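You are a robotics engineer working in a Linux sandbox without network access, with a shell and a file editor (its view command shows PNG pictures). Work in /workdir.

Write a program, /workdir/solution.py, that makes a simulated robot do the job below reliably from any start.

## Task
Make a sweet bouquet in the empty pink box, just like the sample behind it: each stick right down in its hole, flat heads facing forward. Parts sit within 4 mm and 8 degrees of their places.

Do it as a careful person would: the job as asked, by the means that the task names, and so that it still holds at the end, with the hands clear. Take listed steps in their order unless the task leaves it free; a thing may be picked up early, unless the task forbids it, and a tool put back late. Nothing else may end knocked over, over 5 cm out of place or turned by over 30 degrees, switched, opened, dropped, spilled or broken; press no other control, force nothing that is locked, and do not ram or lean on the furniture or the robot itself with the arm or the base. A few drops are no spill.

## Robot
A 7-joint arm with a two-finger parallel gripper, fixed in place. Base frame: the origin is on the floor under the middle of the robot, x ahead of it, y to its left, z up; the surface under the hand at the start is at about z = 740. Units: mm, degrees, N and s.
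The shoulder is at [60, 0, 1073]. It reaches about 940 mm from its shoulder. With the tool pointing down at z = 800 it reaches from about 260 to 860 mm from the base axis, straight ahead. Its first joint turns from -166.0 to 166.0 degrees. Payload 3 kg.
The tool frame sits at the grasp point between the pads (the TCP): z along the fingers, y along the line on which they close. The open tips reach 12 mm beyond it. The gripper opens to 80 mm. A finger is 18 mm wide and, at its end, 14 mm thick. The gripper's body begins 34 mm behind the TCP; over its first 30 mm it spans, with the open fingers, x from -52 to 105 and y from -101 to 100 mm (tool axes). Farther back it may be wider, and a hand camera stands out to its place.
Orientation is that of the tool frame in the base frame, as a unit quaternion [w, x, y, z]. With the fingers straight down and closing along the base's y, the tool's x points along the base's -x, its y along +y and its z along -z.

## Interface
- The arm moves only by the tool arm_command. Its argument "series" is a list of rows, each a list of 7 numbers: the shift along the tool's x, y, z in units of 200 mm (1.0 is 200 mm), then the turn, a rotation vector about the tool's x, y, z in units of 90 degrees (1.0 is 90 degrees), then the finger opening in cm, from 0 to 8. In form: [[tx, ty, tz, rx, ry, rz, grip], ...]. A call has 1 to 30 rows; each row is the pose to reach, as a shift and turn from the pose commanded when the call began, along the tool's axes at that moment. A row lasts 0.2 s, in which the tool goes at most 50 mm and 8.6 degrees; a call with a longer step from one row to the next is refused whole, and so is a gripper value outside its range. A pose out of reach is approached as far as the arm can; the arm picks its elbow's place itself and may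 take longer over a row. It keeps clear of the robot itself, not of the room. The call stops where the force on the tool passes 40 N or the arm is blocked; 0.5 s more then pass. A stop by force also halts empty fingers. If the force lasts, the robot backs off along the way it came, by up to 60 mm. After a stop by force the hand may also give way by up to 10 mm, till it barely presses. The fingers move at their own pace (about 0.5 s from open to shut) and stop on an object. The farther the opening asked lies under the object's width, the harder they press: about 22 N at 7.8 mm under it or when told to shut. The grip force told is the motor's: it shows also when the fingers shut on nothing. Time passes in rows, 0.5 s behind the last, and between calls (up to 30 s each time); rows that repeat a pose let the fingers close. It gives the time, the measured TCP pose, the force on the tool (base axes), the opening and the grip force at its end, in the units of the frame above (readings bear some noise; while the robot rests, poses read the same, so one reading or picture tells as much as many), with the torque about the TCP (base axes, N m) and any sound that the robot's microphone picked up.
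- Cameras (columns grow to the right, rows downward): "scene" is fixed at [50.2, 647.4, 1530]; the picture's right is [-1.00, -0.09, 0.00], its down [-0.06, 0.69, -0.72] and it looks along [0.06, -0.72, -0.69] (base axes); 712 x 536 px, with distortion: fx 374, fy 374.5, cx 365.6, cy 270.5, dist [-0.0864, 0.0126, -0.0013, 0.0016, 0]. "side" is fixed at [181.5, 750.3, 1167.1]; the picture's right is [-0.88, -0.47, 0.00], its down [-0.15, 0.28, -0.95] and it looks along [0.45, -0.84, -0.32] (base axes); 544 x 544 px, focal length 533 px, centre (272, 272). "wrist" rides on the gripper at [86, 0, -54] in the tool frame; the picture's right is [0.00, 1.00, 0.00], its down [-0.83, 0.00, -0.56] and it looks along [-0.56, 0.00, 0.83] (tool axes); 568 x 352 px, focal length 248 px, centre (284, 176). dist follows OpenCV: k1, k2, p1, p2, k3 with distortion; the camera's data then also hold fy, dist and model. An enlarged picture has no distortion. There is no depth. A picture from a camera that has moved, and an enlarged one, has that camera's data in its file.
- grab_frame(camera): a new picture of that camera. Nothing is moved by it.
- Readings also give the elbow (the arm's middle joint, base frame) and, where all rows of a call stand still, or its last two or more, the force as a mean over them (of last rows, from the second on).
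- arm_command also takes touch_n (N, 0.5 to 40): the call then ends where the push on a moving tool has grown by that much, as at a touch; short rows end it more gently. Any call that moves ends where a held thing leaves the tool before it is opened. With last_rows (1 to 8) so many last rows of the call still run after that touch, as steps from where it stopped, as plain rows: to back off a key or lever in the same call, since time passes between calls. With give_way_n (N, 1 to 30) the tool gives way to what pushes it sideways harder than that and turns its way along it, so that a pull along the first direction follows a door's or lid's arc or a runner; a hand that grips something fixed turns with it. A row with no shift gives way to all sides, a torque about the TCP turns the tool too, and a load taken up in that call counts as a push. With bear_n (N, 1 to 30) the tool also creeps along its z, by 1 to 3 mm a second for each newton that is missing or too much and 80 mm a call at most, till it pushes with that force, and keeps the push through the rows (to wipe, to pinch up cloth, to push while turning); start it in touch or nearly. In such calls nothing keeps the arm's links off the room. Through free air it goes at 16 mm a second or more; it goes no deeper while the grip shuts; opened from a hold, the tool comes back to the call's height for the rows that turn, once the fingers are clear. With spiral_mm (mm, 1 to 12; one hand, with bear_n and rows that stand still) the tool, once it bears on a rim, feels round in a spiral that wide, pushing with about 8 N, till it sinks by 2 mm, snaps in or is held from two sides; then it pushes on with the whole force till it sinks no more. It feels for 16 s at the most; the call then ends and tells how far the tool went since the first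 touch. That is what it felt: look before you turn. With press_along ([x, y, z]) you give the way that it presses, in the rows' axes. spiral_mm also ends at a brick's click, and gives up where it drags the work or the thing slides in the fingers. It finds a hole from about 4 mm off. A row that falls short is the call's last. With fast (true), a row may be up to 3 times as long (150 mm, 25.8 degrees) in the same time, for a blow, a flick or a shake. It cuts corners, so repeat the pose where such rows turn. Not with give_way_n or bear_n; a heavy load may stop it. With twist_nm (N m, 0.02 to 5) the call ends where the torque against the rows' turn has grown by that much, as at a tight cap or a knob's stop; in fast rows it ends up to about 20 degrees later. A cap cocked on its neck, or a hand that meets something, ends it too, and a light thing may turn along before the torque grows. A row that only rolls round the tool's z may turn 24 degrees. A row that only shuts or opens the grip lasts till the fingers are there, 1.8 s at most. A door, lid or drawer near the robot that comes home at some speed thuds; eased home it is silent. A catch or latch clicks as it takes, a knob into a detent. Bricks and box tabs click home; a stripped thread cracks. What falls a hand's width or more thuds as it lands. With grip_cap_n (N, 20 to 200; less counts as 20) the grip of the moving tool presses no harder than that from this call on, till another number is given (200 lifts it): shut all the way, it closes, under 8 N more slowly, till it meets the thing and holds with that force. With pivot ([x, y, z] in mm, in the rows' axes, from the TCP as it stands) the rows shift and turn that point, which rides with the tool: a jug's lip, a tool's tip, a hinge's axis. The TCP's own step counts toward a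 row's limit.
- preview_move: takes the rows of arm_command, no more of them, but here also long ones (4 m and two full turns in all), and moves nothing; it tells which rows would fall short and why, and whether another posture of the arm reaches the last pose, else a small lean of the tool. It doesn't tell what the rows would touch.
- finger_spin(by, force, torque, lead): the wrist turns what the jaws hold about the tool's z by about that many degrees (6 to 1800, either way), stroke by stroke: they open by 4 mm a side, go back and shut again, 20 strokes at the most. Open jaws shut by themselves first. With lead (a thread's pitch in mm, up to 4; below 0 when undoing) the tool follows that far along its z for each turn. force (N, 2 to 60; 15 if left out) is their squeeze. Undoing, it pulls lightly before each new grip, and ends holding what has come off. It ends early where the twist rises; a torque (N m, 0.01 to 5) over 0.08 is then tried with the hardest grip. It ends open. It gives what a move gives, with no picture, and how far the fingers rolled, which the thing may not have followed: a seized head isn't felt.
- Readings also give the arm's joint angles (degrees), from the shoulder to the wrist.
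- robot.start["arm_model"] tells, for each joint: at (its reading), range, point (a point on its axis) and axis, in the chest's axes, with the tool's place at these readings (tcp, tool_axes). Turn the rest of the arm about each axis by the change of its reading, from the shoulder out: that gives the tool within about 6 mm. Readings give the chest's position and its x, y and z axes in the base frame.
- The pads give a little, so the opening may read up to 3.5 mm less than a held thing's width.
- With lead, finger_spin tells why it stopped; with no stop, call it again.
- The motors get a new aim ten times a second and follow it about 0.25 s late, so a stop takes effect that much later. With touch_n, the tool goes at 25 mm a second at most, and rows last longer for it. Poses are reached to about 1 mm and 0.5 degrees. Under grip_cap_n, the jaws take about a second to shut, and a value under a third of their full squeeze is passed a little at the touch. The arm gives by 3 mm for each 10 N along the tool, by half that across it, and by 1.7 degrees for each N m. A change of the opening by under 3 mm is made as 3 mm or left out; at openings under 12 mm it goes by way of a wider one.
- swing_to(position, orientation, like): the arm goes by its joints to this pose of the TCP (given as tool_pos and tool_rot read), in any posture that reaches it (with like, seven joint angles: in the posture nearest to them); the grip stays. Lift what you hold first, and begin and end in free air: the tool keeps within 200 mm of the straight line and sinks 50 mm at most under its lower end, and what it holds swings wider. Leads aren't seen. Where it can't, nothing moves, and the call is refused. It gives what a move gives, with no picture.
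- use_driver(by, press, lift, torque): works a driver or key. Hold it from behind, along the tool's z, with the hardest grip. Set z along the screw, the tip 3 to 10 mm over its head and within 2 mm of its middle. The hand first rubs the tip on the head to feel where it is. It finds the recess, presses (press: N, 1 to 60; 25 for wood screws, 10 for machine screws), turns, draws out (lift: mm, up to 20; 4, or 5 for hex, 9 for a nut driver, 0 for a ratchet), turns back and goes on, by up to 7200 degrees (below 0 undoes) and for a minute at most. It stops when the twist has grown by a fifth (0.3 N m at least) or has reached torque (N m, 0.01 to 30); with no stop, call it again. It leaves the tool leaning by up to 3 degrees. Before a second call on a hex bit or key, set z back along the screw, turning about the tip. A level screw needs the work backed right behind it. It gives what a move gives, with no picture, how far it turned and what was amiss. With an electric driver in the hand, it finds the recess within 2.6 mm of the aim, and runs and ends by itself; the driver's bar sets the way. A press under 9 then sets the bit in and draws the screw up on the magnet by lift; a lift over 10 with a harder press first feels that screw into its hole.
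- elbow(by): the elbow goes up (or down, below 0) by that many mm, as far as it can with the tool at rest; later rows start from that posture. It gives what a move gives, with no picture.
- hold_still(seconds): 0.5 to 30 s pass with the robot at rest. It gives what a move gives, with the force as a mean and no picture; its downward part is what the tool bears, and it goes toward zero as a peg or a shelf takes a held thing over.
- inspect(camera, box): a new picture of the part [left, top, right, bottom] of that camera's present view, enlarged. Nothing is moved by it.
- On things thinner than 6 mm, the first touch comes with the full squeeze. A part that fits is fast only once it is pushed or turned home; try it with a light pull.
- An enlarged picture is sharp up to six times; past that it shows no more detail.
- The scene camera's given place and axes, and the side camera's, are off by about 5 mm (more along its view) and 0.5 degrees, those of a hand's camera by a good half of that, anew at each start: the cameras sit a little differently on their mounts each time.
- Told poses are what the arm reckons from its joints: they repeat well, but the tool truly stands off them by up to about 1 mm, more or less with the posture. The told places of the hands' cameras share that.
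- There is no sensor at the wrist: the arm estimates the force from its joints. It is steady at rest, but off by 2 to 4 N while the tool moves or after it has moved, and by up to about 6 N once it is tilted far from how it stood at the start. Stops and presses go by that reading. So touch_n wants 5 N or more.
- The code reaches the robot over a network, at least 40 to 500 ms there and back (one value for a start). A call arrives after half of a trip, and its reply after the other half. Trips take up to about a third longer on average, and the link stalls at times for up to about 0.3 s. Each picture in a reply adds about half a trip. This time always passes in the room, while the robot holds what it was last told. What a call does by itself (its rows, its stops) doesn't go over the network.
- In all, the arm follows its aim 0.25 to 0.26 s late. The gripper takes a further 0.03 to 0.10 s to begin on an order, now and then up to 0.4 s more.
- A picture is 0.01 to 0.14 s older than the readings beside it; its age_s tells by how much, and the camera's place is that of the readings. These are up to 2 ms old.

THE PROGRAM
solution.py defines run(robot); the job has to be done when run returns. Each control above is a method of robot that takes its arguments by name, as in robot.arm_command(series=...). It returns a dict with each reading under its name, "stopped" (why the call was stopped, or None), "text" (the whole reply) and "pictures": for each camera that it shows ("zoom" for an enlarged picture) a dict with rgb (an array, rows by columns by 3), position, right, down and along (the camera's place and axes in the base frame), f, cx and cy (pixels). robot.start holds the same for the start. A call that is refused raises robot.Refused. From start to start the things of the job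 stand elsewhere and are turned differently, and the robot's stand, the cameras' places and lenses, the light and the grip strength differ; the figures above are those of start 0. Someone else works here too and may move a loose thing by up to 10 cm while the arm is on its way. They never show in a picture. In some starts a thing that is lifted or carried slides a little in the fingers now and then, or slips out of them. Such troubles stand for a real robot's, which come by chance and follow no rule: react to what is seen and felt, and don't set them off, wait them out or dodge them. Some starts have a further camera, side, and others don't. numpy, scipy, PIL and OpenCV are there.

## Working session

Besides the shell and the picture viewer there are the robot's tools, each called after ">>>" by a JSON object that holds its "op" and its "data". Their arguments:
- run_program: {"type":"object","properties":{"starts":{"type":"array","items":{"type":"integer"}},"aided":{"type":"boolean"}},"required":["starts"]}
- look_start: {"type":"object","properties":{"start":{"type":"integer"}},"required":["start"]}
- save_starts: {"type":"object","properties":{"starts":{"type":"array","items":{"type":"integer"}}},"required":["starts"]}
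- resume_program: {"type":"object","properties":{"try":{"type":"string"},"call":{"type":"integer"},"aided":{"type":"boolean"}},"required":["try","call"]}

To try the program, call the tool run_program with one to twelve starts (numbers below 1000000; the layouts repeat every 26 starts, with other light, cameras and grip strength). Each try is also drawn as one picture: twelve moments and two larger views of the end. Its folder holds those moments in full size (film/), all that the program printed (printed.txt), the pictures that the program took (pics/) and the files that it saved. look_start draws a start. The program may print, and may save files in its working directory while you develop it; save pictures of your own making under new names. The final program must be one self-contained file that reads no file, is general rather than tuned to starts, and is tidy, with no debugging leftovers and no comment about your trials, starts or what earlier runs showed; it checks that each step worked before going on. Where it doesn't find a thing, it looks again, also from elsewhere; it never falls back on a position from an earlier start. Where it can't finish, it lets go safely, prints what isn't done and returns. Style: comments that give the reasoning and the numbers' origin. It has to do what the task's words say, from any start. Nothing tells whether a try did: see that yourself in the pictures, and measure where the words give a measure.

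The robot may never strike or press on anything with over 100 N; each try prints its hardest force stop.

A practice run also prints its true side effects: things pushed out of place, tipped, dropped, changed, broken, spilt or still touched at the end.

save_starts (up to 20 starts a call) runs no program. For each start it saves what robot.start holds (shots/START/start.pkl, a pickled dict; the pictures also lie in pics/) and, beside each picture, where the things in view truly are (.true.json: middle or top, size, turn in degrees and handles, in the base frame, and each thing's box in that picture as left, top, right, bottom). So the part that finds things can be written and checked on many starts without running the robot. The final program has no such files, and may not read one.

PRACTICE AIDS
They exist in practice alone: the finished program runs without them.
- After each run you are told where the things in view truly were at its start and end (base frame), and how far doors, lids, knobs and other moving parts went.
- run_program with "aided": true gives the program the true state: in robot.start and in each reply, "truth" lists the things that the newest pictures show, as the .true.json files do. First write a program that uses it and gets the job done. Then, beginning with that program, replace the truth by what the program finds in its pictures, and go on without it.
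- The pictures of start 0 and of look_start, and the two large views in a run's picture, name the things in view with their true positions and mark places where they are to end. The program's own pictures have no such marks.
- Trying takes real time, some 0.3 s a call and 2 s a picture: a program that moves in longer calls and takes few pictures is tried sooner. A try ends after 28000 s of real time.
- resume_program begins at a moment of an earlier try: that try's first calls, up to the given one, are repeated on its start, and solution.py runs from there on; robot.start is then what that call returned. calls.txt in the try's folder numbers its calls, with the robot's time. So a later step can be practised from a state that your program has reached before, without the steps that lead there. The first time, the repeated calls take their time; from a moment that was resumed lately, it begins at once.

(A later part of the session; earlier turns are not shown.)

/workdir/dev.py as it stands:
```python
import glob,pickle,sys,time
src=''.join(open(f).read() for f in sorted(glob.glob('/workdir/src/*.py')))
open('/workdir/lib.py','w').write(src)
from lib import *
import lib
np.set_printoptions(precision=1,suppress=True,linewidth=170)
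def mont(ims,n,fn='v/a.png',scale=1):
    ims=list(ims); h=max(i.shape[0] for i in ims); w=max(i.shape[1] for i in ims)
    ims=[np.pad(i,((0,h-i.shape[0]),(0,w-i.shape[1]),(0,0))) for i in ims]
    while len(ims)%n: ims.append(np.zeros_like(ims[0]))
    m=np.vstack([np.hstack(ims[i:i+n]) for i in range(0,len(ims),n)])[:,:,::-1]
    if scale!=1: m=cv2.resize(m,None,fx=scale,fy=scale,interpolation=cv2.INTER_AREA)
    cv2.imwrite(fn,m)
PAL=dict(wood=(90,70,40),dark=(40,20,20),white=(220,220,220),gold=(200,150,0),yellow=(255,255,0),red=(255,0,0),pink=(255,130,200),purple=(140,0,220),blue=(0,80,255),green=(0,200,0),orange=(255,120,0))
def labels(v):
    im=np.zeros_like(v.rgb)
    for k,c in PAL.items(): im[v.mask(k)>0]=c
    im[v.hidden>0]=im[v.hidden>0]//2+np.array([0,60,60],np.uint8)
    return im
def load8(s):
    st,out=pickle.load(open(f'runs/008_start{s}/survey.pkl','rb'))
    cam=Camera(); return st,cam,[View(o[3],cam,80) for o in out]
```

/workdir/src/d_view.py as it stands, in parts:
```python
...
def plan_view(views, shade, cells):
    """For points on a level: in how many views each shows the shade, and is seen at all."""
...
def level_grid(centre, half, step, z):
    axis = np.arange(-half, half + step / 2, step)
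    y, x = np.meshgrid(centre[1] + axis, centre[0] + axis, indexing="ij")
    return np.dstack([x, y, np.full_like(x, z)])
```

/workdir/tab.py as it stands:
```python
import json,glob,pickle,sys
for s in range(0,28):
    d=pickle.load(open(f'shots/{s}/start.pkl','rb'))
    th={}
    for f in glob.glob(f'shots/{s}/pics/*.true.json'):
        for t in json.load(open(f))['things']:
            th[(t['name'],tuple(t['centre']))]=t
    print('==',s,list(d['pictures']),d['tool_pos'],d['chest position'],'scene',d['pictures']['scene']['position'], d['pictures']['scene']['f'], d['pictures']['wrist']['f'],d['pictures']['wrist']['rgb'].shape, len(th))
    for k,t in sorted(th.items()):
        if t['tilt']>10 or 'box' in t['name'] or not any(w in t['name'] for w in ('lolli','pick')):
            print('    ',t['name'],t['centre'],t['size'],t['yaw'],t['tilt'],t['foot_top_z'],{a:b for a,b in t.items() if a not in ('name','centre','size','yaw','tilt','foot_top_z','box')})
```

View /workdir/start0/pics/000_scene.png

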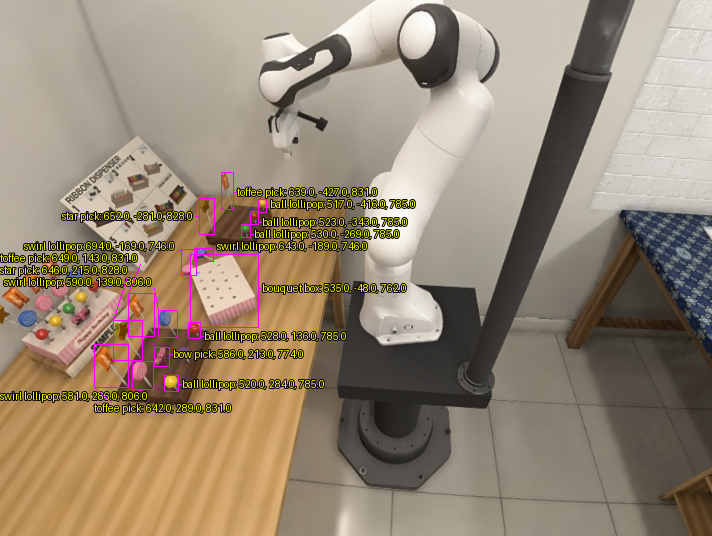

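```bash
cd /workdir && python3 tab.py | cut -c1-260; cat solution.py; ls runs; cat shots/0/pics/*scene*.true.json | head -60
```

```text
== 0 ['scene', 'wrist', 'side'] [355.1, -331.0, 1067.0] [-0.0, 0.0, 1073.0] scene [  50.2  647.4 1530. ] 374.0 248.0 (352, 568, 3) 16
     bouquet box [535.0, -48.0, 762.0] [210.0, 132.0, 45.0] -53.0 0 [740.0, 785.0] {}
     swirl lollipop [643.0, -189.0, 746.0] [40.0, 12.0, 120.0] 62.0 90 [740.0, 752.0] {}
     swirl lollipop [694.0, -169.0, 746.0] [40.0, 12.0, 120.0] -169.0 90 [740.0, 752.0] {}
== 1 ['scene', 'wrist', 'side'] [441.2, 328.6, 1071.3] [-0.1, 0.1, 1073.2] scene [  52.3  499.3 1369.8] 363.6 248.0 (352, 568, 3) 16
     ball lollipop [402.0, -288.0, 753.0] [27.0, 27.0, 78.0] -16.0 90 [736.0, 770.0] {}
     ball lollipop [500.0, -184.0, 753.0] [27.0, 27.0, 78.0] 2.0 90 [736.0, 770.0] {}
     bouquet box [563.0, 59.0, 762.0] [210.0, 132.0, 45.0] -139.0 0 [740.0, 785.0] {}
     swirl lollipop [589.0, 189.0, 746.0] [40.0, 12.0, 120.0] -74.0 90 [740.0, 752.0] {}
== 2 ['scene', 'wrist', 'side'] [356.0, 329.6, 1088.3] [0.0, -0.1, 1072.9] scene [ 401.   498.2 1369.5] 416.8 248.0 (352, 568, 3) 16
     ball lollipop [417.0, -237.0, 749.0] [27.0, 27.0, 78.0] -10.0 79 [726.0, 772.0] {}
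     bouquet box [646.0, 58.0, 762.0] [210.0, 132.0, 45.0] 79.0 0 [740.0, 785.0] {}
     swirl lollipop [667.0, 488.0, 746.0] [40.0, 12.0, 120.0] 72.0 90 [740.0, 752.0] {}
     toffee pick [552.0, 322.0, 810.0] [33.0, 14.0, 170.0] 117.0 91 [801.0, 818.0] {}
     toffee pick [690.0, 245.0, 747.0] [33.0, 14.0, 170.0] 121.0 90 [740.0, 754.0] {}
     toffee pick [709.0, -354.0, 747.0] [33.0, 14.0, 170.0] 127.0 90 [740.0, 754.0] {}
== 3 ['scene', 'wrist', 'side'] [235.8, 418.6, 1094.1] [-0.0, 0.1, 1073.2] scene [ 223.4  502.6 1514.1] 365.0 248.0 (352, 568, 3) 16
     ball lollipop [535.0, 90.0, 753.0] [27.0, 27.0, 78.0] 32.0 90 [736.0, 770.0] {}
     bouquet box [478.0, 373.0, 762.0] [210.0, 132.0, 45.0] -135.0 0 [740.0, 785.0] {}
     swirl lollipop [776.0, 224.0, 782.0] [40.0, 12.0, 120.0] -130.0 90 [776.0, 788.0] {}
     swirl lollipop [786.0, 389.0, 746.0] [40.0, 12.0, 120.0] -176.0 90 [740.0, 752.0] {}
     toffee pick [813.0, 274.0, 747.0] [33.0, 14.0, 170.0] -4.0 90 [740.0, 754.0] {}
== 4 ['scene', 'wrist', 'side'] [558.5, 10.8, 1103.8] [0.0, 0.1, 1073.0] scene [  52.2  499.3 1522. ] 380.9 248.0 (352, 568, 3) 16
     ball lollipop [464.0, -147.0, 753.0] [27.0, 27.0, 78.0] -117.0 90 [736.0, 770.0] {}
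     bouquet box [614.0, 73.0, 762.0] [210.0, 132.0, 45.0] 130.0 0 [740.0, 785.0] {}
     swirl lollipop [684.0, -286.0, 746.0] [40.0, 12.0, 120.0] 83.0 90 [740.0, 752.0] {}
     toffee pick [742.0, 260.0, 747.0] [33.0, 14.0, 170.0] -147.0 90 [740.0, 754.0] {}
     toffee pick [791.0, -17.0, 747.0] [33.0, 14.0, 170.0] 14.0 90 [740.0, 754.0] {}
== 5 ['scene', 'wrist', 'side'] [377.5, 372.5, 1084.4] [-0.1, 0.1, 1072.7] scene [ 400.1  500.2 1368.9] 304.0 248.0 (352, 568, 3) 16
     ball lollipop [632.0, 216.0, 753.0] [27.0, 27.0, 78.0] -144.0 90 [736.0, 770.0] {}
     ball lollipop [734.0, 209.0, 753.0] [27.0, 27.0, 78.0] 135.0 90 [736.0, 770.0] {}
     bouquet box [494.0, 572.0, 762.0] [210.0, 132.0, 45.0] -123.0 0 [740.0, 785.0] {}
     swirl lollipop [746.0, 452.0, 746.0] [40.0, 12.0, 120.0] -23.0 90 [740.0, 752.0] {}
== 6 ['scene', 'wrist', 'side'] [441.0, 73.5, 1048.9] [-0.1, -0.1, 1073.0] scene [ 221.7  500.6 1529.4] 299.9 248.0 (352, 568, 3) 16
     ball lollipop [763.0, 64.0, 753.0] [27.0, 27.0, 78.0] -143.0 90 [736.0, 770.0] {}
     bouquet box [484.0, 383.0, 762.0] [210.0, 132.0, 45.0] 54.0 0 [740.0, 785.0] {}
     swirl lollipop [347.0, 620.0, 806.0] [40.0, 12.0, 120.0] 123.0 115 [774.0, 838.0] {}
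     swirl lollipop [760.0, 291.0, 746.0] [40.0, 12.0, 120.0] -137.0 90 [740.0, 752.0] {}
== 7 ['scene', 'wrist', 'side'] [243.7, 483.6, 1060.0] [0.0, 0.0, 1073.0] scene [ 400.1  500.  1521. ] 367.4 248.0 (352, 568, 3) 16
     ball lollipop [600.0, 179.0, 749.0] [27.0, 27.0, 78.0] -154.0 79 [726.0, 772.0] {}
     ball lollipop [686.0, 147.0, 753.0] [27.0, 27.0, 78.0] -149.0 90 [736.0, 770.0] {}
     bouquet box [433.0, 447.0, 762.0] [210.0, 132.0, 45.0] -35.0 0 [740.0, 785.0] {}
     toffee pick [133.0, 764.0, 747.0] [33.0, 14.0, 170.0] 137.0 90 [740.0, 754.0] {}
     toffee pick [380.0, 651.0, 747.0] [33.0, 14.0, 170.0] 157.0 90 [740.0, 754.0] {}
== 8 ['scene', 'wrist', 'side'] [501.0, 216.9, 1041.3] [0.1, 0.0, 1073.0] scene [ 220.5  648.3 1369.3] 291.6 248.0 (352, 568, 3) 16
     ball lollipop [744.0, 183.0, 753.0] [27.0, 27.0, 78.0] -105.0 90 [736.0, 770.0] {}
     bouquet box [493.0, 525.0, 762.0] [210.0, 132.0, 45.0] -133.0 0 [740.0, 785.0] {}
     swirl lollipop [362.0, 643.0, 782.0] [40.0, 12.0, 120.0] -166.0 90 [776.0, 788.0] {}
     swirl lollipop [630.0, 473.0, 746.0] [40.0, 12.0, 120.0] 128.0 90 [740.0, 752.0] {}
     toffee pick [457.0, 680.0, 747.0] [33.0, 14.0, 170.0] 138.0 90 [740.0, 754.0] {}
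== 9 ['scene', 'wrist', 'side'] [459.9, 154.1, 1043.2] [-0.2, 0.1, 1072.9] scene [ 221.5  649.1 1529.3] 395.5 248.0 (352, 568, 3) 16
     bouquet box [591.0, 391.0, 762.0] [210.0, 132.0, 45.0] 83.0 0 [740.0, 785.0] {}
     swirl lollipop [515.0, 611.0, 782.0] [40.0, 12.0, 120.0] -107.0 90 [776.0, 788.0] {}
     swirl lollipop [834.0, 296.0, 746.0] [40.0, 12.0, 120.0] 63.0 90 [740.0, 752.0] {}
     toffee pick [587.0, 569.0, 747.0] [33.0, 14.0, 170.0] 84.0 90 [740.0, 754.0] {}
     toffee pick [850.0, 342.0, 747.0] [33.0, 14.0, 170.0] 80.0 90 [740.0, 754.0] {}
== 10 ['scene', 'wrist', 'side'] [381.6, -92.4, 1097.3] [-0.1, -0.1, 1072.9] scene [ 219.9  647.6 1529.8] 351.3 248.0 (352, 568, 3) 16
     ball lollipop [504.0, -407.0, 753.0] [27.0, 27.0, 78.0] 5.0 90 [736.0, 770.0] {}
     bouquet box [563.0, -26.0, 762.0] [210.0, 132.0, 45.0] -137.0 0 [740.0, 785.0] {}
== 11 ['scene', 'wrist', 'side'] [424.1, -10.9, 1040.9] [0.1, 0.1, 1073.0] scene [  51.7  499.4 1521.5] 390.0 248.0 (352, 568, 3) 16
     ball lollipop [662.0, 35.0, 753.0] [27.0, 27.0, 78.0] -55.0 90 [736.0, 770.0] {}
     bouquet box [550.0, 359.0, 762.0] [210.0, 132.0, 45.0] 63.0 0 [740.0, 785.0] {}
     swirl lollipop [637.0, 308.0, 746.0] [40.0, 12.0, 120.0] 149.0 90 [740.0, 752.0] {}
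     swirl lollipop [895.0, 162.0, 753.0] [40.0, 12.0, 120.0] -46.0 80 [722.0, 783.0] {}
     toffee pick [491.0, 557.0, 747.0] [33.0, 14.0, 170.0] -174.0 90 [740.0, 754.0] {}
     toffee pick [881.0, 176.0, 747.0] [33.0, 14.0, 170.0] -175.0 90 [740.0, 754.0] {}
== 12 ['scene', 'wrist', 'side'] [388.6, -289.8, 1115.4] [-0.1, -0.0, 1073.1] scene [ 401.   497.6 1362.2] 342.1 248.0 (352, 568, 3) 16
     ball lollipop [501.0, -483.0, 753.0] [27.0, 27.0, 78.0] -14.0 90 [736.0, 770.0] {}
     bouquet box [663.0, -102.0, 762.0] [210.0, 132.0, 45.0] -86.0 0 [740.0, 785.0] {}
     toffee pick [698.0, -466.0, 747.0] [33.0, 14.0, 170.0] 159.0 90 [740.0, 754.0] {}
     toffee pick [874.0, 318.0, 747.0] [33.0, 14.0, 170.0] -88.0 90 [740.0, 754.0] {}
== 13 ['scene', 'wrist', 'side'] [384.1, -234.2, 1138.0] [0.1, -0.2, 1073.1] scene [ 221.1  497.4 1371.2] 367.4 248.0 (352, 568, 3) 16
     ball lollipop [384.0, -378.0, 753.0] [27.0, 27.0, 78.0] -87.0 90 [736.0, 770.0] {}
     bouquet box [633.0, -122.0, 762.0] [210.0, 132.0, 45.0] -113.0 0 [740.0, 785.0] {}
     swirl lollipop [580.0, 330.0, 746.0] [40.0, 12.0, 120.0] -61.0 90 [740.0, 752.0] {}
     swirl lollipop [651.0, -540.0, 746.0] [40.0, 12.0, 120.0] 106.0 90 [740.0, 752.0] {}
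     swirl lollipop [698.0, -339.0, 774.0] [40.0, 12.0, 120.0] 31.0 57 [724.0, 824.0] {}
     toffee pick [761.0, -364.0, 747.0] [33.0, 14.0, 170.0] 6.0 90 [740.0, 754.0] {}
== 14 ['scene', 'wrist', 'side'] [532.5, 4.1, 1109.7] [-0.0, -0.1, 1073.0] scene [  51.3  648.  1529.8] 403.8 248.0 (352, 568, 3) 16
     bouquet box [606.0, -21.0, 762.0] [210.0, 132.0, 45.0] -86.0 0 [740.0, 785.0] {}
     toffee pick [707.0, 95.0, 747.0] [33.0, 14.0, 170.0] -85.0 90 [740.0, 754.0] {}
     toffee pick [817.0, -276.0, 747.0] [33.0, 14.0, 170.0] 2.0 90 [740.0, 754.0] {}
== 15 ['scene', 'wrist', 'side'] [384.4, 110.5, 1059.9] [0.0, 0.0, 1073.0] scene [  52.5  649.8 1369.9] 307.0 248.0 (352, 568, 3) 16
     ball lollipop [635.0, 143.0, 753.0] [27.0, 27.0, 78.0] 75.0 90 [736.0, 770.0] {}
     bouquet box [433.0, 459.0, 762.0] [210.0, 132.0, 45.0] -173.0 0 [740.0, 785.0] {}
     toffee pick [807.0, 346.0, 747.0] [33.0, 14.0, 170.0] 96.0 90 [740.0, 754.0] {}
== 16 ['scene', 'wrist', 'side'] [500.8, 191.8, 1052.1] [0.1, 0.1, 1073.1] scene [  52.   648.8 1529.8] 397.1 248.0 (352, 568, 3) 16
     ball lollipop [403.0, -387.0, 753.0] [27.0, 27.0, 78.0] 128.0 90 [736.0, 770.0] {}
     bouquet box [554.0, -103.0, 762.0] [210.0, 132.0, 45.0] 149.0 0 [740.0, 785.0] {}
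     swirl lollipop [576.0, -503.0, 746.0] [40.0, 12.0, 120.0] 150.0 90 [740.0, 752.0] {}
     swirl lollipop [614.0, 405.0, 746.0] [40.0, 12.0, 120.0] 138.0 90 [740.0, 752.0] {}
== 17 ['scene', 'wrist', 'side'] [346.3, 337.2, 1150.7] [0.0, -0.1, 1072.9] scene [ 221.   648.9 1529.2] 414.4 248.0 (352, 568, 3) 16
     ball lollipop [760.0, 82.0, 753.0] [27.0, 27.0, 78.0] 174.0 90 [736.0, 770.0] {}
     bouquet box [538.0, 408.0, 762.0] [210.0, 132.0, 45.0] 58.0 0 [740.0, 785.0] {}
     swirl lollipop [499.0, 621.0, 746.0] [40.0, 12.0, 120.0] 46.0 90 [740.0, 752.0] {}
== 18 ['scene', 'wrist', 'side'] [427.9, -94.4, 1102.6] [-0.1, 0.0, 1072.8] scene [ 401.5  648.  1529.9] 417.4 248.0 (352, 568, 3) 16
     ball lollipop [374.0, -312.0, 758.0] [27.0, 27.0, 78.0] 17.0 103 [731.0, 784.0] {}
     ball lollipop [507.0, -388.0, 753.0] [27.0, 27.0, 78.0] -169.0 90 [736.0, 770.0] {}
     bouquet box [626.0, -42.0, 762.0] [210.0, 132.0, 45.0] 141.0 0 [740.0, 785.0] {}
     toffee pick [681.0, -403.0, 783.0] [33.0, 14.0, 170.0] -148.0 90 [776.0, 790.0] {}
== 19 ['scene', 'wrist', 'side'] [475.2, 97.6, 1042.1] [-0.0, 0.0, 1073.0] scene [  52.   648.1 1522.4] 383.0 248.0 (352, 568, 3) 16
     ball lollipop [431.0, -406.0, 753.0] [27.0, 27.0, 78.0] -121.0 90 [736.0, 770.0] {}
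     ball lollipop [488.0, -308.0, 753.0] [27.0, 27.0, 78.0] 148.0 90 [734.0, 772.0] {}
     bouquet box [650.0, -74.0, 762.0] [210.0, 132.0, 45.0] 86.0 0 [740.0, 785.0] {}
     swirl lollipop [657.0, 111.0, 782.0] [40.0, 12.0, 120.0] 155.0 90 [776.0, 788.0] {}
     swirl lollipop [763.0, -334.0, 746.0] [40.0, 12.0, 120.0] -22.0 90 [740.0, 752.0] {}
     toffee pick [711.0, -440.0, 747.0] [33.0, 14.0, 170.0] 129.0 90 [740.0, 754.0] {}
     toffee pick [727.0, 162.0, 747.0] [33.0, 14.0, 170.0] -3.0 90 [740.0, 754.0] {}
== 20 ['scene', 'wrist', 'side'] [346.5, 354.8, 1084.0] [-0.1, 0.2, 1072.9] scene [ 401.3  500.4 1369.1] 291.6 248.0 (352, 568, 3) 16
     ball lollipop [795.0, 91.0, 753.0] [27.0, 27.0, 78.0] -120.0 90 [736.0, 770.0] {}
     bouquet box [500.0, 413.0, 762.0] [210.0, 132.0, 45.0] 119.0 0 [740.0, 785.0] {}
     toffee pick [506.0, 698.0, 747.0] [33.0, 14.0, 170.0] 63.0 90 [740.0, 754.0] {}
== 21 ['scene', 'wrist', 'side'] [32.9, 375.4, 1056.5] [0.1, -0.1, 1073.1] scene [ 399.3  648.5 1369.3] 333.2 248.0 (352, 568, 3) 16
     ball lollipop [530.0, 247.0, 753.0] [27.0, 27.0, 78.0] 32.0 90 [736.0, 770.0] {}
     ball lollipop [647.0, 167.0, 753.0] [27.0, 27.0, 78.0] -101.0 90 [736.0, 770.0] {}
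     bouquet box [444.0, 527.0, 762.0] [210.0, 132.0, 45.0] -111.0 0 [740.0, 785.0] {}
     swirl lollipop [507.0, 433.0, 746.0] [40.0, 12.0, 120.0] -46.0 90 [740.0, 752.0] {}
     swirl lollipop [685.0, 279.0, 782.0] [40.0, 12.0, 120.0] -3.0 90 [776.0, 788.0] {}
     toffee pick [334.0, 717.0, 747.0] [33.0, 14.0, 170.0] 156.0 90 [740.0, 754.0] {}
     toffee pick [702.0, 520.0, 747.0] [33.0, 14.0, 170.0] 51.0 90 [740.0, 754.0] {}
== 22 ['scene', 'wrist', 'side'] [553.2, 67.3, 1106.7] [0.1, 0.1, 1073.2] scene [ 221.5  498.6 1521.7] 337.7 248.0 (352, 568, 3) 16
     ball lollipop [495.0, -452.0, 753.0] [27.0, 27.0, 78.0] 11.0 90 [736.0, 770.0] {}
     ball lollipop [499.0, -378.0, 753.0] [27.0, 27.0, 78.0] 178.0 90 [734.0, 772.0] {}
     bouquet box [589.0, -137.0, 762.0] [210.0, 132.0, 45.0] 165.0 0 [740.0, 785.0] {}
     toffee pick [696.0, -513.0, 747.0] [33.0, 14.0, 170.0] 87.0 90 [740.0, 754.0] {}
== 23 ['scene', 'wrist', 'side'] [403.9, 377.8, 1142.7] [-0.0, -0.1, 1072.9] scene [  52.1 -497.7 1530.7] 360.9 248.0 (352, 568, 3) 16
     ball lollipop [750.0, 91.0, 753.0] [27.0, 27.0, 78.0] 85.0 90 [736.0, 770.0] {}
     bouquet box [529.0, 431.0, 762.0] [210.0, 132.0, 45.0] -36.0 0 [740.0, 785.0] {}
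     swirl lollipop [628.0, 361.0, 746.0] [40.0, 12.0, 120.0] -45.0 90 [740.0, 752.0] {}
     toffee pick [789.0, 434.0, 747.0] [33.0, 14.0, 170.0] -109.0 90 [740.0, 754.0] {}
== 24 ['scene', 'wrist', 'side'] [190.2, 520.1, 1071.4] [-0.0, 0.1, 1072.9] scene [ 220.9  649.2 1361.3] 345.1 248.0 (352, 568, 3) 16
     ball lollipop [612.0, 147.0, 753.0] [27.0, 27.0, 78.0] -81.0 90 [736.0, 770.0] {}
     ball lollipop [732.0, 126.0, 753.0] [27.0, 27.0, 78.0] -91.0 90 [736.0, 770.0] {}
     bouquet box [482.0, 453.0, 762.0] [210.0, 132.0, 45.0] -166.0 0 [740.0, 785.0] {}
     bow pick [253.0, 775.0, 748.0] [45.0, 16.0, 56.0] 55.0 79 [733.0, 762.0] {}
     swirl lollipop [749.0, 456.0, 746.0] [40.0, 12.0, 120.0] -137.0 90 [740.0, 752.0] {}
     toffee pick [297.0, 806.0, 745.0] [33.0, 14.0, 170.0] 88.0 88 [735.0, 756.0] {}
     toffee pick [752.0, 197.0, 763.0] [33.0, 14.0, 170.0] -68.0 103 [737.0, 790.0] {}
== 25 ['scene', 'wrist', 'side'] [262.5, 494.5, 1138.0] [-0.1, -0.1, 1073.0] scene [ 221.3  650.3 1529.1] 375.7 248.0 (352, 568, 3) 16
     ball lollipop [554.0, 140.0, 753.0] [27.0, 27.0, 78.0] -76.0 90 [736.0, 770.0] {}
     ball lollipop [712.0, 125.0, 753.0] [27.0, 27.0, 78.0] -69.0 90 [736.0, 770.0] {}
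     bouquet box [481.0, 434.0, 762.0] [210.0, 132.0, 45.0] 163.0 0 [740.0, 785.0] {}
     toffee pick [822.0, 400.0, 747.0] [33.0, 14.0, 170.0] -135.0 90 [740.0, 754.0] {}
== 26 ['scene', 'wrist', 'side'] [377.4, 138.3, 1097.3] [-0.0, 0.0, 1073.0] scene [ 399.4  497.8 1369.7] 418.3 248.0 (352, 568, 3) 16
     bouquet box [535.0, -47.0, 762.0] [210.0, 132.0, 45.0] -53.0 0 [740.0, 785.0] {}
     swirl lollipop [644.0, -189.0, 746.0] [40.0, 12.0, 120.0] 62.0 90 [740.0, 752.0] {}
     swirl lollipop [694.0, -168.0, 746.0] [40.0, 12.0, 120.0] -169.0 90 [740.0, 752.0] {}
== 27 ['scene', 'wrist', 'side'] [557.5, -24.0, 1077.5] [-0.1, -0.1, 1073.0] scene [ 221.6  647.8 1530.2] 366.1 248.0 (352, 568, 3) 16
     ball lollipop [402.0, -288.0, 753.0] [27.0, 27.0, 78.0] -16.0 90 [736.0, 770.0] {}
     ball lollipop [500.0, -184.0, 753.0] [27.0, 27.0, 78.0] 2.0 90 [736.0, 770.0] {}
     bouquet box [563.0, 59.0, 762.0] [210.0, 132.0, 45.0] -139.0 0 [740.0, 785.0] {}
     swirl lollipop [589.0, 189.0, 746.0] [40.0, 12.0, 120.0] -74.0 90 [740.0, 752.0] {}
import itertools

import cv2
import numpy as np
from scipy import ndimage
from scipy.optimize import least_squares
from scipy.spatial.transform import Rotation

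# ---------------------------------------------------------------- geometry

EX, EY, EZ = np.eye(3)
DOWN = np.diag([-1.0, 1.0, -1.0])       # fingers down, closing along the base's y


def unit(v):
    v = np.asarray(v, float)
    return v / np.maximum(np.linalg.norm(v, axis=-1, keepdims=True), 1e-9)


def turn(vector):
    """Rotation matrix of a rotation vector in degrees."""
    return Rotation.from_rotvec(vector, degrees=True).as_matrix()


def turn_of(matrix):
    return Rotation.from_matrix(matrix).as_rotvec(degrees=True)


def pose(rot=None, pos=(0, 0, 0)):
    """4x4 pose; takes stacks of rotations and places as well."""
    rot = np.eye(3) if rot is None else np.asarray(rot, float)
    pos = np.asarray(pos, float)
    out = np.zeros(np.broadcast_shapes(rot.shape[:-2], pos.shape[:-1]) + (4, 4))
    out[..., :3, :3], out[..., :3, 3], out[..., 3, 3] = rot, pos, 1
    return out


def inverse(t):
    rot = np.swapaxes(t[..., :3, :3], -1, -2)
    return pose(rot, -(rot @ t[..., :3, 3:])[..., 0])


def carry(t, points):
    """Points given in the frame t, in the frame that t is given in."""
    return np.asarray(points, float) @ t[:3, :3].T + t[:3, 3]


def shifted(t, by):
    out = np.array(t)
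    out[..., :3, 3] += by
    return out


def angle_between(a, b):
    return np.degrees(np.arccos(np.clip((unit(a) * unit(b)).sum(-1), -1, 1)))


def heading(v):
    return np.degrees(np.arctan2(v[..., 1], v[..., 0]))


def wrap(degrees, period=360):
    return (degrees + period / 2) % period - period / 2


def swing(a, b):
    """The shortest rotation that takes direction a to direction b."""
    return turn(unit(np.cross(a, b)) * np.asarray(angle_between(a, b))[..., None])


def lean_and_yaw(rot):
    """A tool orientation as a yaw about the vertical, then a lean (rotation vector)."""
    lean = swing(-EZ, rot[..., :, 2])
    return turn_of(lean), heading(-(np.swapaxes(lean, -1, -2) @ rot)[..., :, 0])


def lattice(*axes):
    return np.stack(np.meshgrid(*axes, indexing="ij"), -1).reshape(-1, len(axes))


def span(low, high, step):
    return np.linspace(low, high, max(2, int(np.ceil((high - low) / step)) + 1))


# ---------------------------------------------------------------- the arm

class Kinematics:
    """The arm's model as the robot tells it, for many postures at once."""

    def __init__(self, start):
        model = start["arm_model"]
        chest = pose(np.array(start["chest axes"]).T, start["chest position"])
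        self.at = np.array(model["at"])
        self.low, self.high = np.array(model["range"]).T
        self.points = carry(chest, model["point"])
        self.axes = unit(np.array(model["axis"]) @ chest[:3, :3].T)
        self.tool = chest @ pose(np.array(model["tool_axes"]).T, model["tcp"])
        self.cross = [np.cross(np.eye(3), axis) for axis in self.axes]

    def forward(self, q):
        """Tool poses, and a point on and the direction of each joint's axis."""
        rot, pos = np.tile(np.eye(3), (len(q), 1, 1)), np.zeros((len(q), 3))
        points, axes = [], []
        for i, k in enumerate(self.cross):
            a = np.radians(q[:, i] - self.at[i])[:, None, None]
            points.append(rot @ self.points[i] + pos)
            axes.append(rot @ self.axes[i])
            rot = rot @ (np.eye(3) + np.sin(a) * k + (1 - np.cos(a)) * (k @ k))
            pos = points[-1] - rot @ self.points[i]
        return pose(rot, pos) @ self.tool, np.stack(points, 1), np.stack(axes, 1)

    def solve(self, goals, q, steps=4):
        """Damped steps from the postures q toward the goals, with the upper arm drawn to
        its unrolled posture as the robot does it. Gives the postures and what is left."""
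        q = np.array(q, float)
        for step in range(steps + 1):
            tool, points, axes = self.forward(q)
            spin = turn_of(goals[:, :3, :3] @ np.swapaxes(tool[:, :3, :3], 1, 2))
            miss = np.c_[(goals - tool)[:, :3, 3] / 300, np.radians(spin)]
            if step == steps:
                return q, 300 * np.linalg.norm(miss, axis=1)
            jac = np.concatenate([np.cross(axes, tool[:, None, :3, 3] - points) / 300, axes], 2)
            pull = np.zeros_like(q)
            pull[:, 2] = -0.1 * np.radians(q[:, 2]) * (step < steps - 2)
            normal = np.swapaxes(jac, 1, 2) @ jac + 1e-3 * np.eye(6)
            rest = miss - (pull[:, None] @ jac)[:, 0]
            change = np.degrees(pull + (jac @ np.linalg.solve(normal, rest[..., None]))[..., 0])
            change /= np.maximum(1, np.abs(change).max(1, keepdims=True) / 25)
            q = np.clip(q + change, self.low, self.high)

    def posture(self, goals):
        """The elbow-up posture for each tool pose, and how many degrees it keeps from the
        joints' limits (below zero where the pose is out of reach)."""
        bearing = heading(goals[:, :3, 3] - 210 * goals[:, :3, 2] - self.points[0])
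        roll = bearing - lean_and_yaw(goals[:, :3, :3])[1]
        middle = (self.low[6] + self.high[6]) / 2
        q = np.tile([0.0, 20, 0, 105, 0, 55, 0], (len(goals), 1))
        q[:, 0], q[:, 6] = bearing, middle + wrap(roll - middle)
        q, miss = self.solve(goals, q, 14)
        room = np.minimum(q - self.low, self.high - q)
        room[:, 3] = np.minimum(room[:, 3], q[:, 3] - 27)   # the arm is stretched at 27 degrees
        return q, np.where(miss < 1, room.min(1), -1)


class Arm:
    """Moves the tool to poses in the base frame and keeps track of the commanded pose."""

    def __init__(self, robot):
        self.robot = robot
        self.model = Kinematics(robot.start)
        self.reading = robot.start
        self.aim = self.measured()
        self.opening = 80.0

    def measured(self):
        w, x, y, z = self.reading["tool_rot"]
        return pose(Rotation.from_quat([x, y, z, w]).as_matrix(), self.reading["tool_pos"])

    def joints(self):
        return np.array(self.reading["joint angles"], float)

    def width(self):
        return self.reading["gripper_width"]

    def rows(self, poses):
        local = inverse(self.aim) @ np.asarray(poses)
        grip = np.full(len(local), self.opening / 10)
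        return np.c_[local[:, :3, 3] / 200, turn_of(local[:, :3, :3]) / 90, grip].tolist()

    def path(self, start, goal, step=40.0, degrees=7.0):
        """Poses along a straight line. Lean and yaw change evenly, the yaw that way round
        which keeps the last joint inside its range."""
        ends = np.array([start, goal])
        lean, yaw = lean_and_yaw(ends[:, :3, :3])
        q = self.model.posture(ends)[0]
        wanted = (q[1, 0] - q[0, 0]) - (q[1, 6] - q[0, 6])
        change = wanted + wrap(yaw[1] - yaw[0] - wanted)
        shift = goal[:3, 3] - start[:3, 3]
        count = max(np.linalg.norm(shift) / step,
                    (np.linalg.norm(lean[1] - lean[0]) + abs(change)) / degrees, 1)
        s = np.linspace(0, 1, int(np.ceil(count)) + 1)[1:, None]
        rot = turn(lean[0] + s * (lean[1] - lean[0])) @ turn((yaw[0] + s * change) * EZ) @ DOWN
        return pose(rot, start[:3, 3] + s * shift)

    def follow(self, poses, **options):
        """Runs through the poses; tells whether the last one was reached. After a stop, or
        a row that fell short, the robot counts on from where the tool stands."""
        for first in range(0, len(poses), 30):
            part = poses[first:first + 30]
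            self.reading = self.robot.arm_command(series=self.rows(part), **options)
            short = any(key.startswith("out of reach") for key in self.reading)
            if self.reading["stopped"] or short:
                self.aim = self.measured()
                return False
            self.aim = np.array(part[-1])
        return True

    def move(self, goal, step=40.0, **options):
        return self.follow(self.path(self.aim, goal, step), **options)

import pickle,time
MOUNT=pose(np.array([[0,1,0],[-0.829,0,-0.559],[-0.559,0,0.829]]).T,[86,0,-54])
def view_pose(arm,eye,target):
    along=unit(np.array(target)-eye)
    rots=swing(EZ,along)@turn(np.arange(0,360,15)[:,None]*EZ) if along[2]>-0.9999 else DOWN@turn(np.arange(0,360,15)[:,None]*EZ)
    T=pose(rots,eye)@inverse(MOUNT)
    q,room=arm.model.posture(T)
    cost=np.abs(q-arm.joints()).max(1)/3+angle_between(T[:,:3,2],-EZ)+1000*(room<10)
    return T[cost.argmin()] if cost.min()<1000 else None
def run(robot):
    t0=time.time()
    arm=Arm(robot)
    tr=robot.start['truth']
    B=np.array([t for t in tr if 'box' in t['name']][0]['centre'])
    yaw=np.mean([t['yaw'] for t in tr if t['tilt']<10 and 'box' not in t['name']])
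    u=turn(yaw*EZ)@EX; v=turn(yaw*EZ)@EY
    out=[]
    for a,b,c in ((0,0,0),(-150,-80,0),(-350,-60,0),(-330,110,60),(-110,130,80),(110,130,80),(290,110,60),(310,-100,0),(150,-80,0)):
        eye=B+a*u+b*v; eye[2]=1130
        T=view_pose(arm,eye,eye+c*v-390*EZ)
        if T is None: print('no view',a,b); continue
        ok=arm.move(T)
        if not ok: print('short',a,b,arm.reading['text'])
        out.append((a,b,arm.reading,robot.grab_frame(camera='wrist')['pictures']['wrist'],arm.model.posture(T[None])[0][0]))
    pickle.dump((robot.start,out),open('survey.pkl','wb'))
    print('t',round(time.time()-t0))
002_start1
004_start14
005_start3
006_start14
007_start14
008_start0
008_start1
008_start2
008_start3
008_start4
008_start5
008_start6
008_start7
008_start8
{"time_s": 0.0, "things": [{"name": "bouquet box", "centre": [535.0, -48.0, 762.0], "size": [210.0, 132.0, 45.0], "yaw": -53.0, "tilt": 0, "foot_top_z": [740.0, 785.0], "box": [190, 254, 258, 327]}, {"name": "ball lollipop", "centre": [520.0, 284.0, 785.0], "size": [27.0, 27.0, 78.0], "yaw": -87.0, "tilt": 1, "foot_top_z": [746.0, 824.0], "box": [164, 375, 178, 391]}, {"name": "ball lollipop", "centre": [528.0, 136.0, 785.0], "size": [27.0, 27.0, 78.0], "yaw": -87.0, "tilt": 1, "foot_top_z": [746.0, 824.0], "box": [188, 322, 200, 338]}, {"name": "swirl lollipop", "centre": [581.0, 286.0, 806.0], "size": [40.0, 12.0, 120.0], "yaw": -87.0, "tilt": 1, "foot_top_z": [746.0, 866.0], "box": [132, 361, 153, 389]}, {"name": "bow pick", "centre": [586.0, 213.0, 774.0], "size": [45.0, 16.0, 56.0], "yaw": -87.0, "tilt": 0, "foot_top_z": [746.0, 802.0], "box": [154, 347, 169, 366]}, {"name": "swirl lollipop", "centre": [590.0, 139.0, 806.0], "size": [40.0, 12.0, 120.0], "yaw": -87.0, "tilt": 1, "foot_top_z": [746.0, 866.0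], "box": [158, 310, 177, 337]}, {"name": "toffee pick", "centre": [642.0, 289.0, 831.0], "size": [33.0, 14.0, 170.0], "yaw": -87.0, "tilt": 2, "foot_top_z": [746.0, 916.0], "box": [94, 344, 128, 387]}, {"name": "star pick", "centre": [646.0, 215.0, 828.0], "size": [46.0, 12.0, 164.0], "yaw": -87.0, "tilt": 2, "foot_top_z": [745.0, 911.0], "box": [113, 320, 142, 360]}, {"name": "toffee pick", "centre": [649.0, 143.0, 831.0], "size": [33.0, 14.0, 170.0], "yaw": -87.0, "tilt": 2, "foot_top_z": [746.0, 916.0], "box": [128, 293, 154, 336]}, {"name": "ball lollipop", "centre": [530.0, -269.0, 785.0], "size": [27.0, 27.0, 78.0], "yaw": -95.0, "tilt": 1, "foot_top_z": [746.0, 824.0], "box": [241, 224, 250, 237]}, {"name": "ball lollipop", "centre": [523.0, -343.0, 785.0], "size": [27.0, 27.0, 78.0], "yaw": -95.0, "tilt": 1, "foot_top_z": [746.0, 824.0], "box": [250, 211, 258, 224]}, {"name": "ball lollipop", "centre": [517.0, -416.0, 785.0], "size": [27.0, 27.0, 78.0], "yaw": -95.0, "tilt": 1, "foot_top_z": [746.0, 824.0], "box": [258, 199, 266, 212]}, {"name": "swirl lollipop", "centre": [643.0, -189.0, 746.0], "size": [40.0, 12.0, 120.0], "yaw": 62.0, "tilt": 90, "foot_top_z": [740.0, 752.0], "box": [194, 248, 213, 261]}, {"name": "swirl lollipop", "centre": [694.0, -169.0, 746.0], "size": [40.0, 12.0, 120.0], "yaw": -169.0, "tilt": 90, "foot_top_z": [740.0, 752.0], "box": [181, 249, 196, 275]}, {"name": "star pick", "centre": [652.0, -281.0, 828.0], "size": [46.0, 12.0, 164.0], "yaw": -95.0, "tilt": 2, "foot_top_z": [745.0, 911.0], "box": [199, 198, 214, 234]}, {"name": "toffee pick", "centre": [639.0, -427.0, 831.0], "size": [33.0, 14.0, 170.0], "yaw": -95.0, "tilt": 2, "foot_top_z": [746.0, 916.0], "box": [221, 172, 233, 209]}]}
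```

```bash
cd /workdir && cat > t0.py <<'E'
from dev import *
st,cam,vs=load8(2)
mont([v.rgb for v in vs],3)
d=pickle.load(open('runs/007_start14/geo.pkl','rb'))
print(type(d),len(d)); 
for x in d: print(x[0],x[1],x[3]['f'])
mont([x[3]['rgb'] for x in d][:12],3,'v/b.png')
E
python3 t0.py
```

```text
<class 'list'> 12
stand [660.2, 260.3, 1013.0] 496.1
stand [597.4, 223.6, 1012.6] 496.1
stand [598.0, 296.8, 1013.1] 496.1
stand [628.5, -276.1, 1012.7] 496.1
stand [566.3, -312.8, 1012.9] 496.1
stand [566.5, -238.8, 1012.4] 496.1
sample [719.2, 130.4, 1039.4] 446.4
sample [741.8, 215.1, 1039.6] 446.4
sample [750.4, 33.1, 1039.3] 446.4
sample [823.8, 15.3, 1034.6] 446.4
sample [821.1, 117.9, 1066.2] 446.4
sample [606.9, 53.5, 1021.1] 446.4
```

View /workdir/v/a.png

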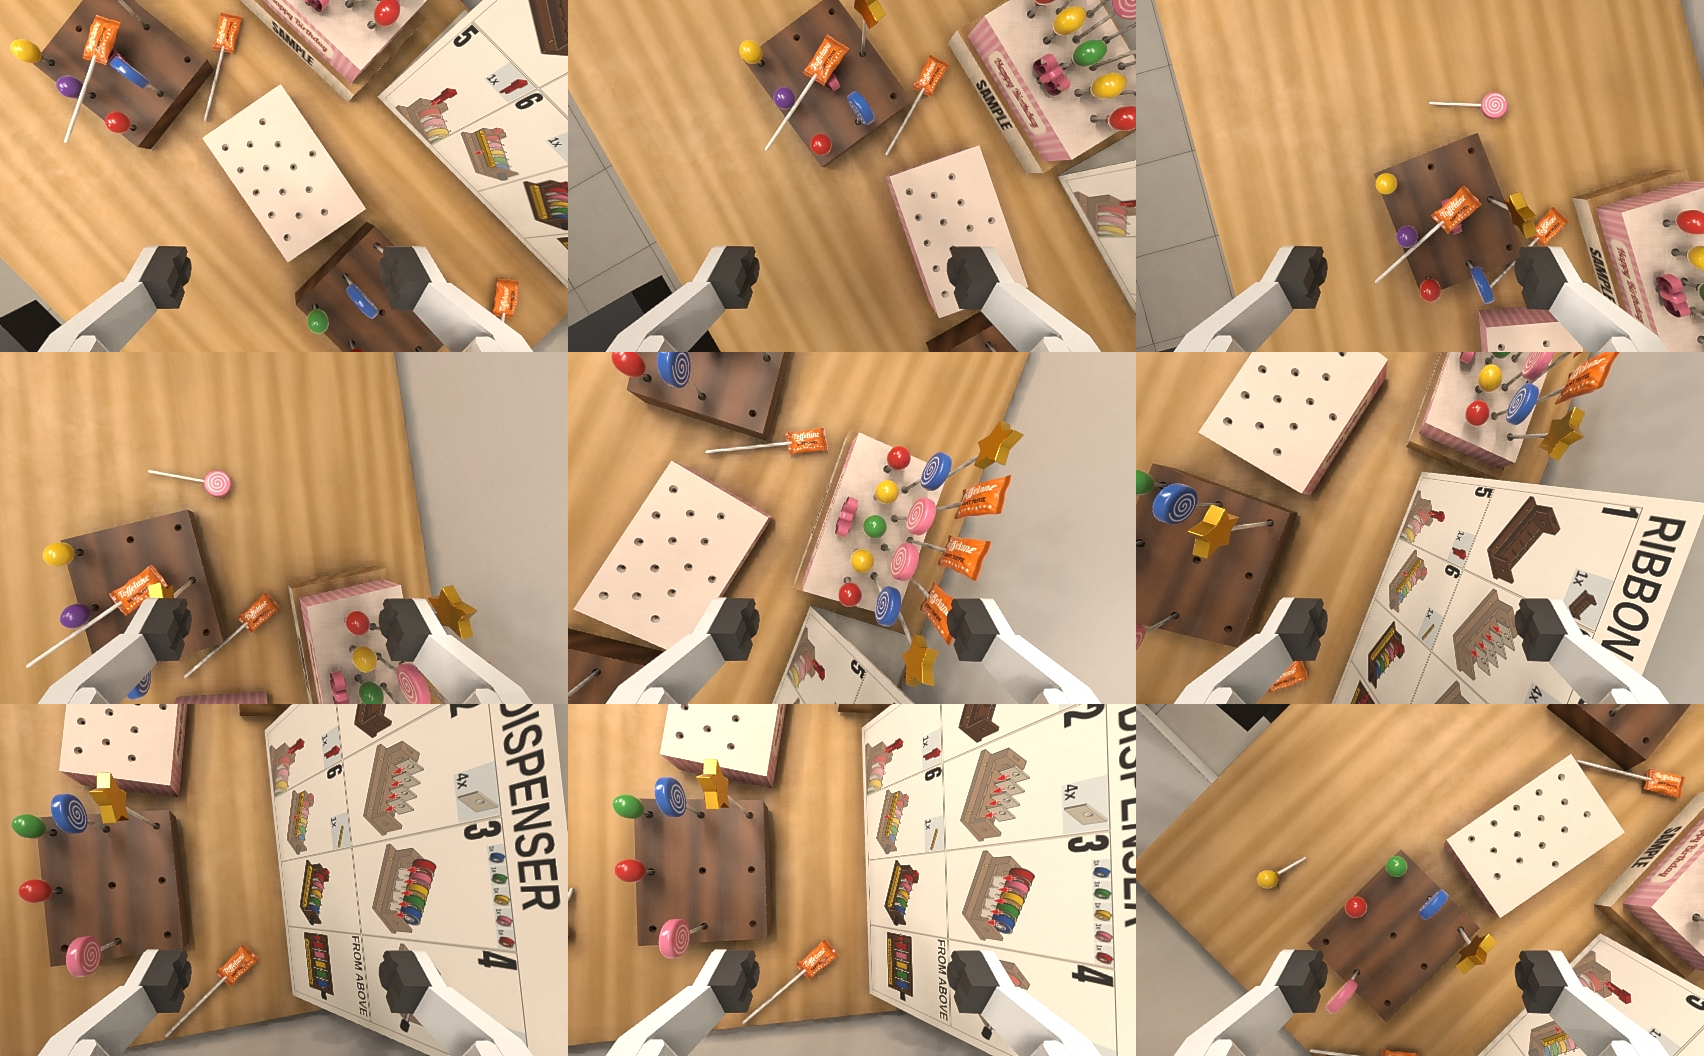

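View /workdir/v/b.png

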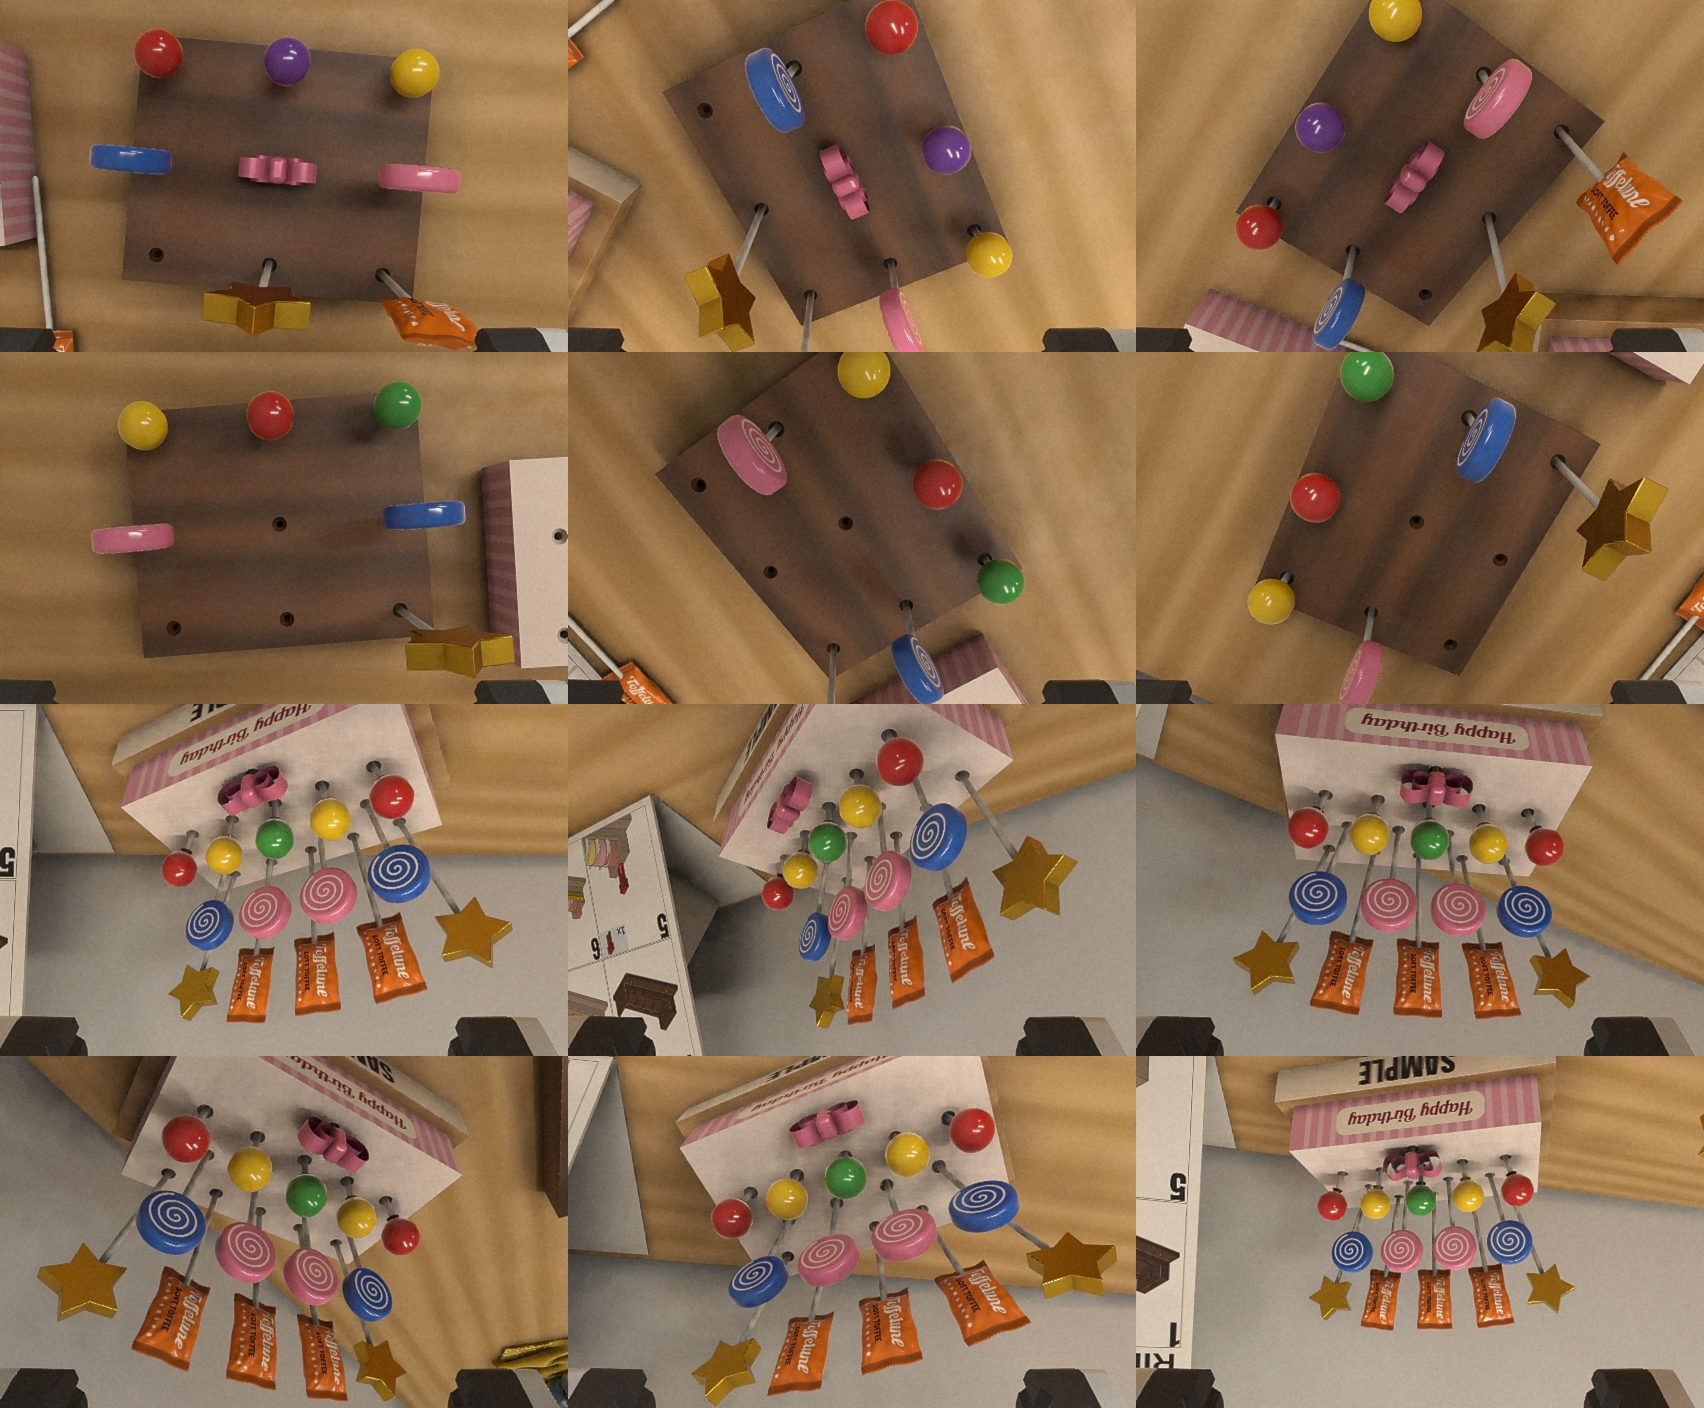

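```bash
cd /workdir && cat > t0.py <<'E'
from dev import *
ims=[]
for s in range(9):
    st,cam,vs=load8(s)
    B=[t for t in st['truth'] if 'box' in t['name']][0]
    cells=level_grid(np.array(B['centre'])+[50,0,0],500,2.0,776)
    h,seen=plan_view(vs,'dark',cells); sw=plan_view(vs,'sweet',cells)[0]; w=plan_view(vs,'wood',cells)[0]
    ims.append((np.dstack([h,w*0.6,sw])/np.maximum(seen,1)[...,None]*255).astype(np.uint8)[::-1])
mont(ims,3)
E
python3 t0.py
```

```text
(no output)
```

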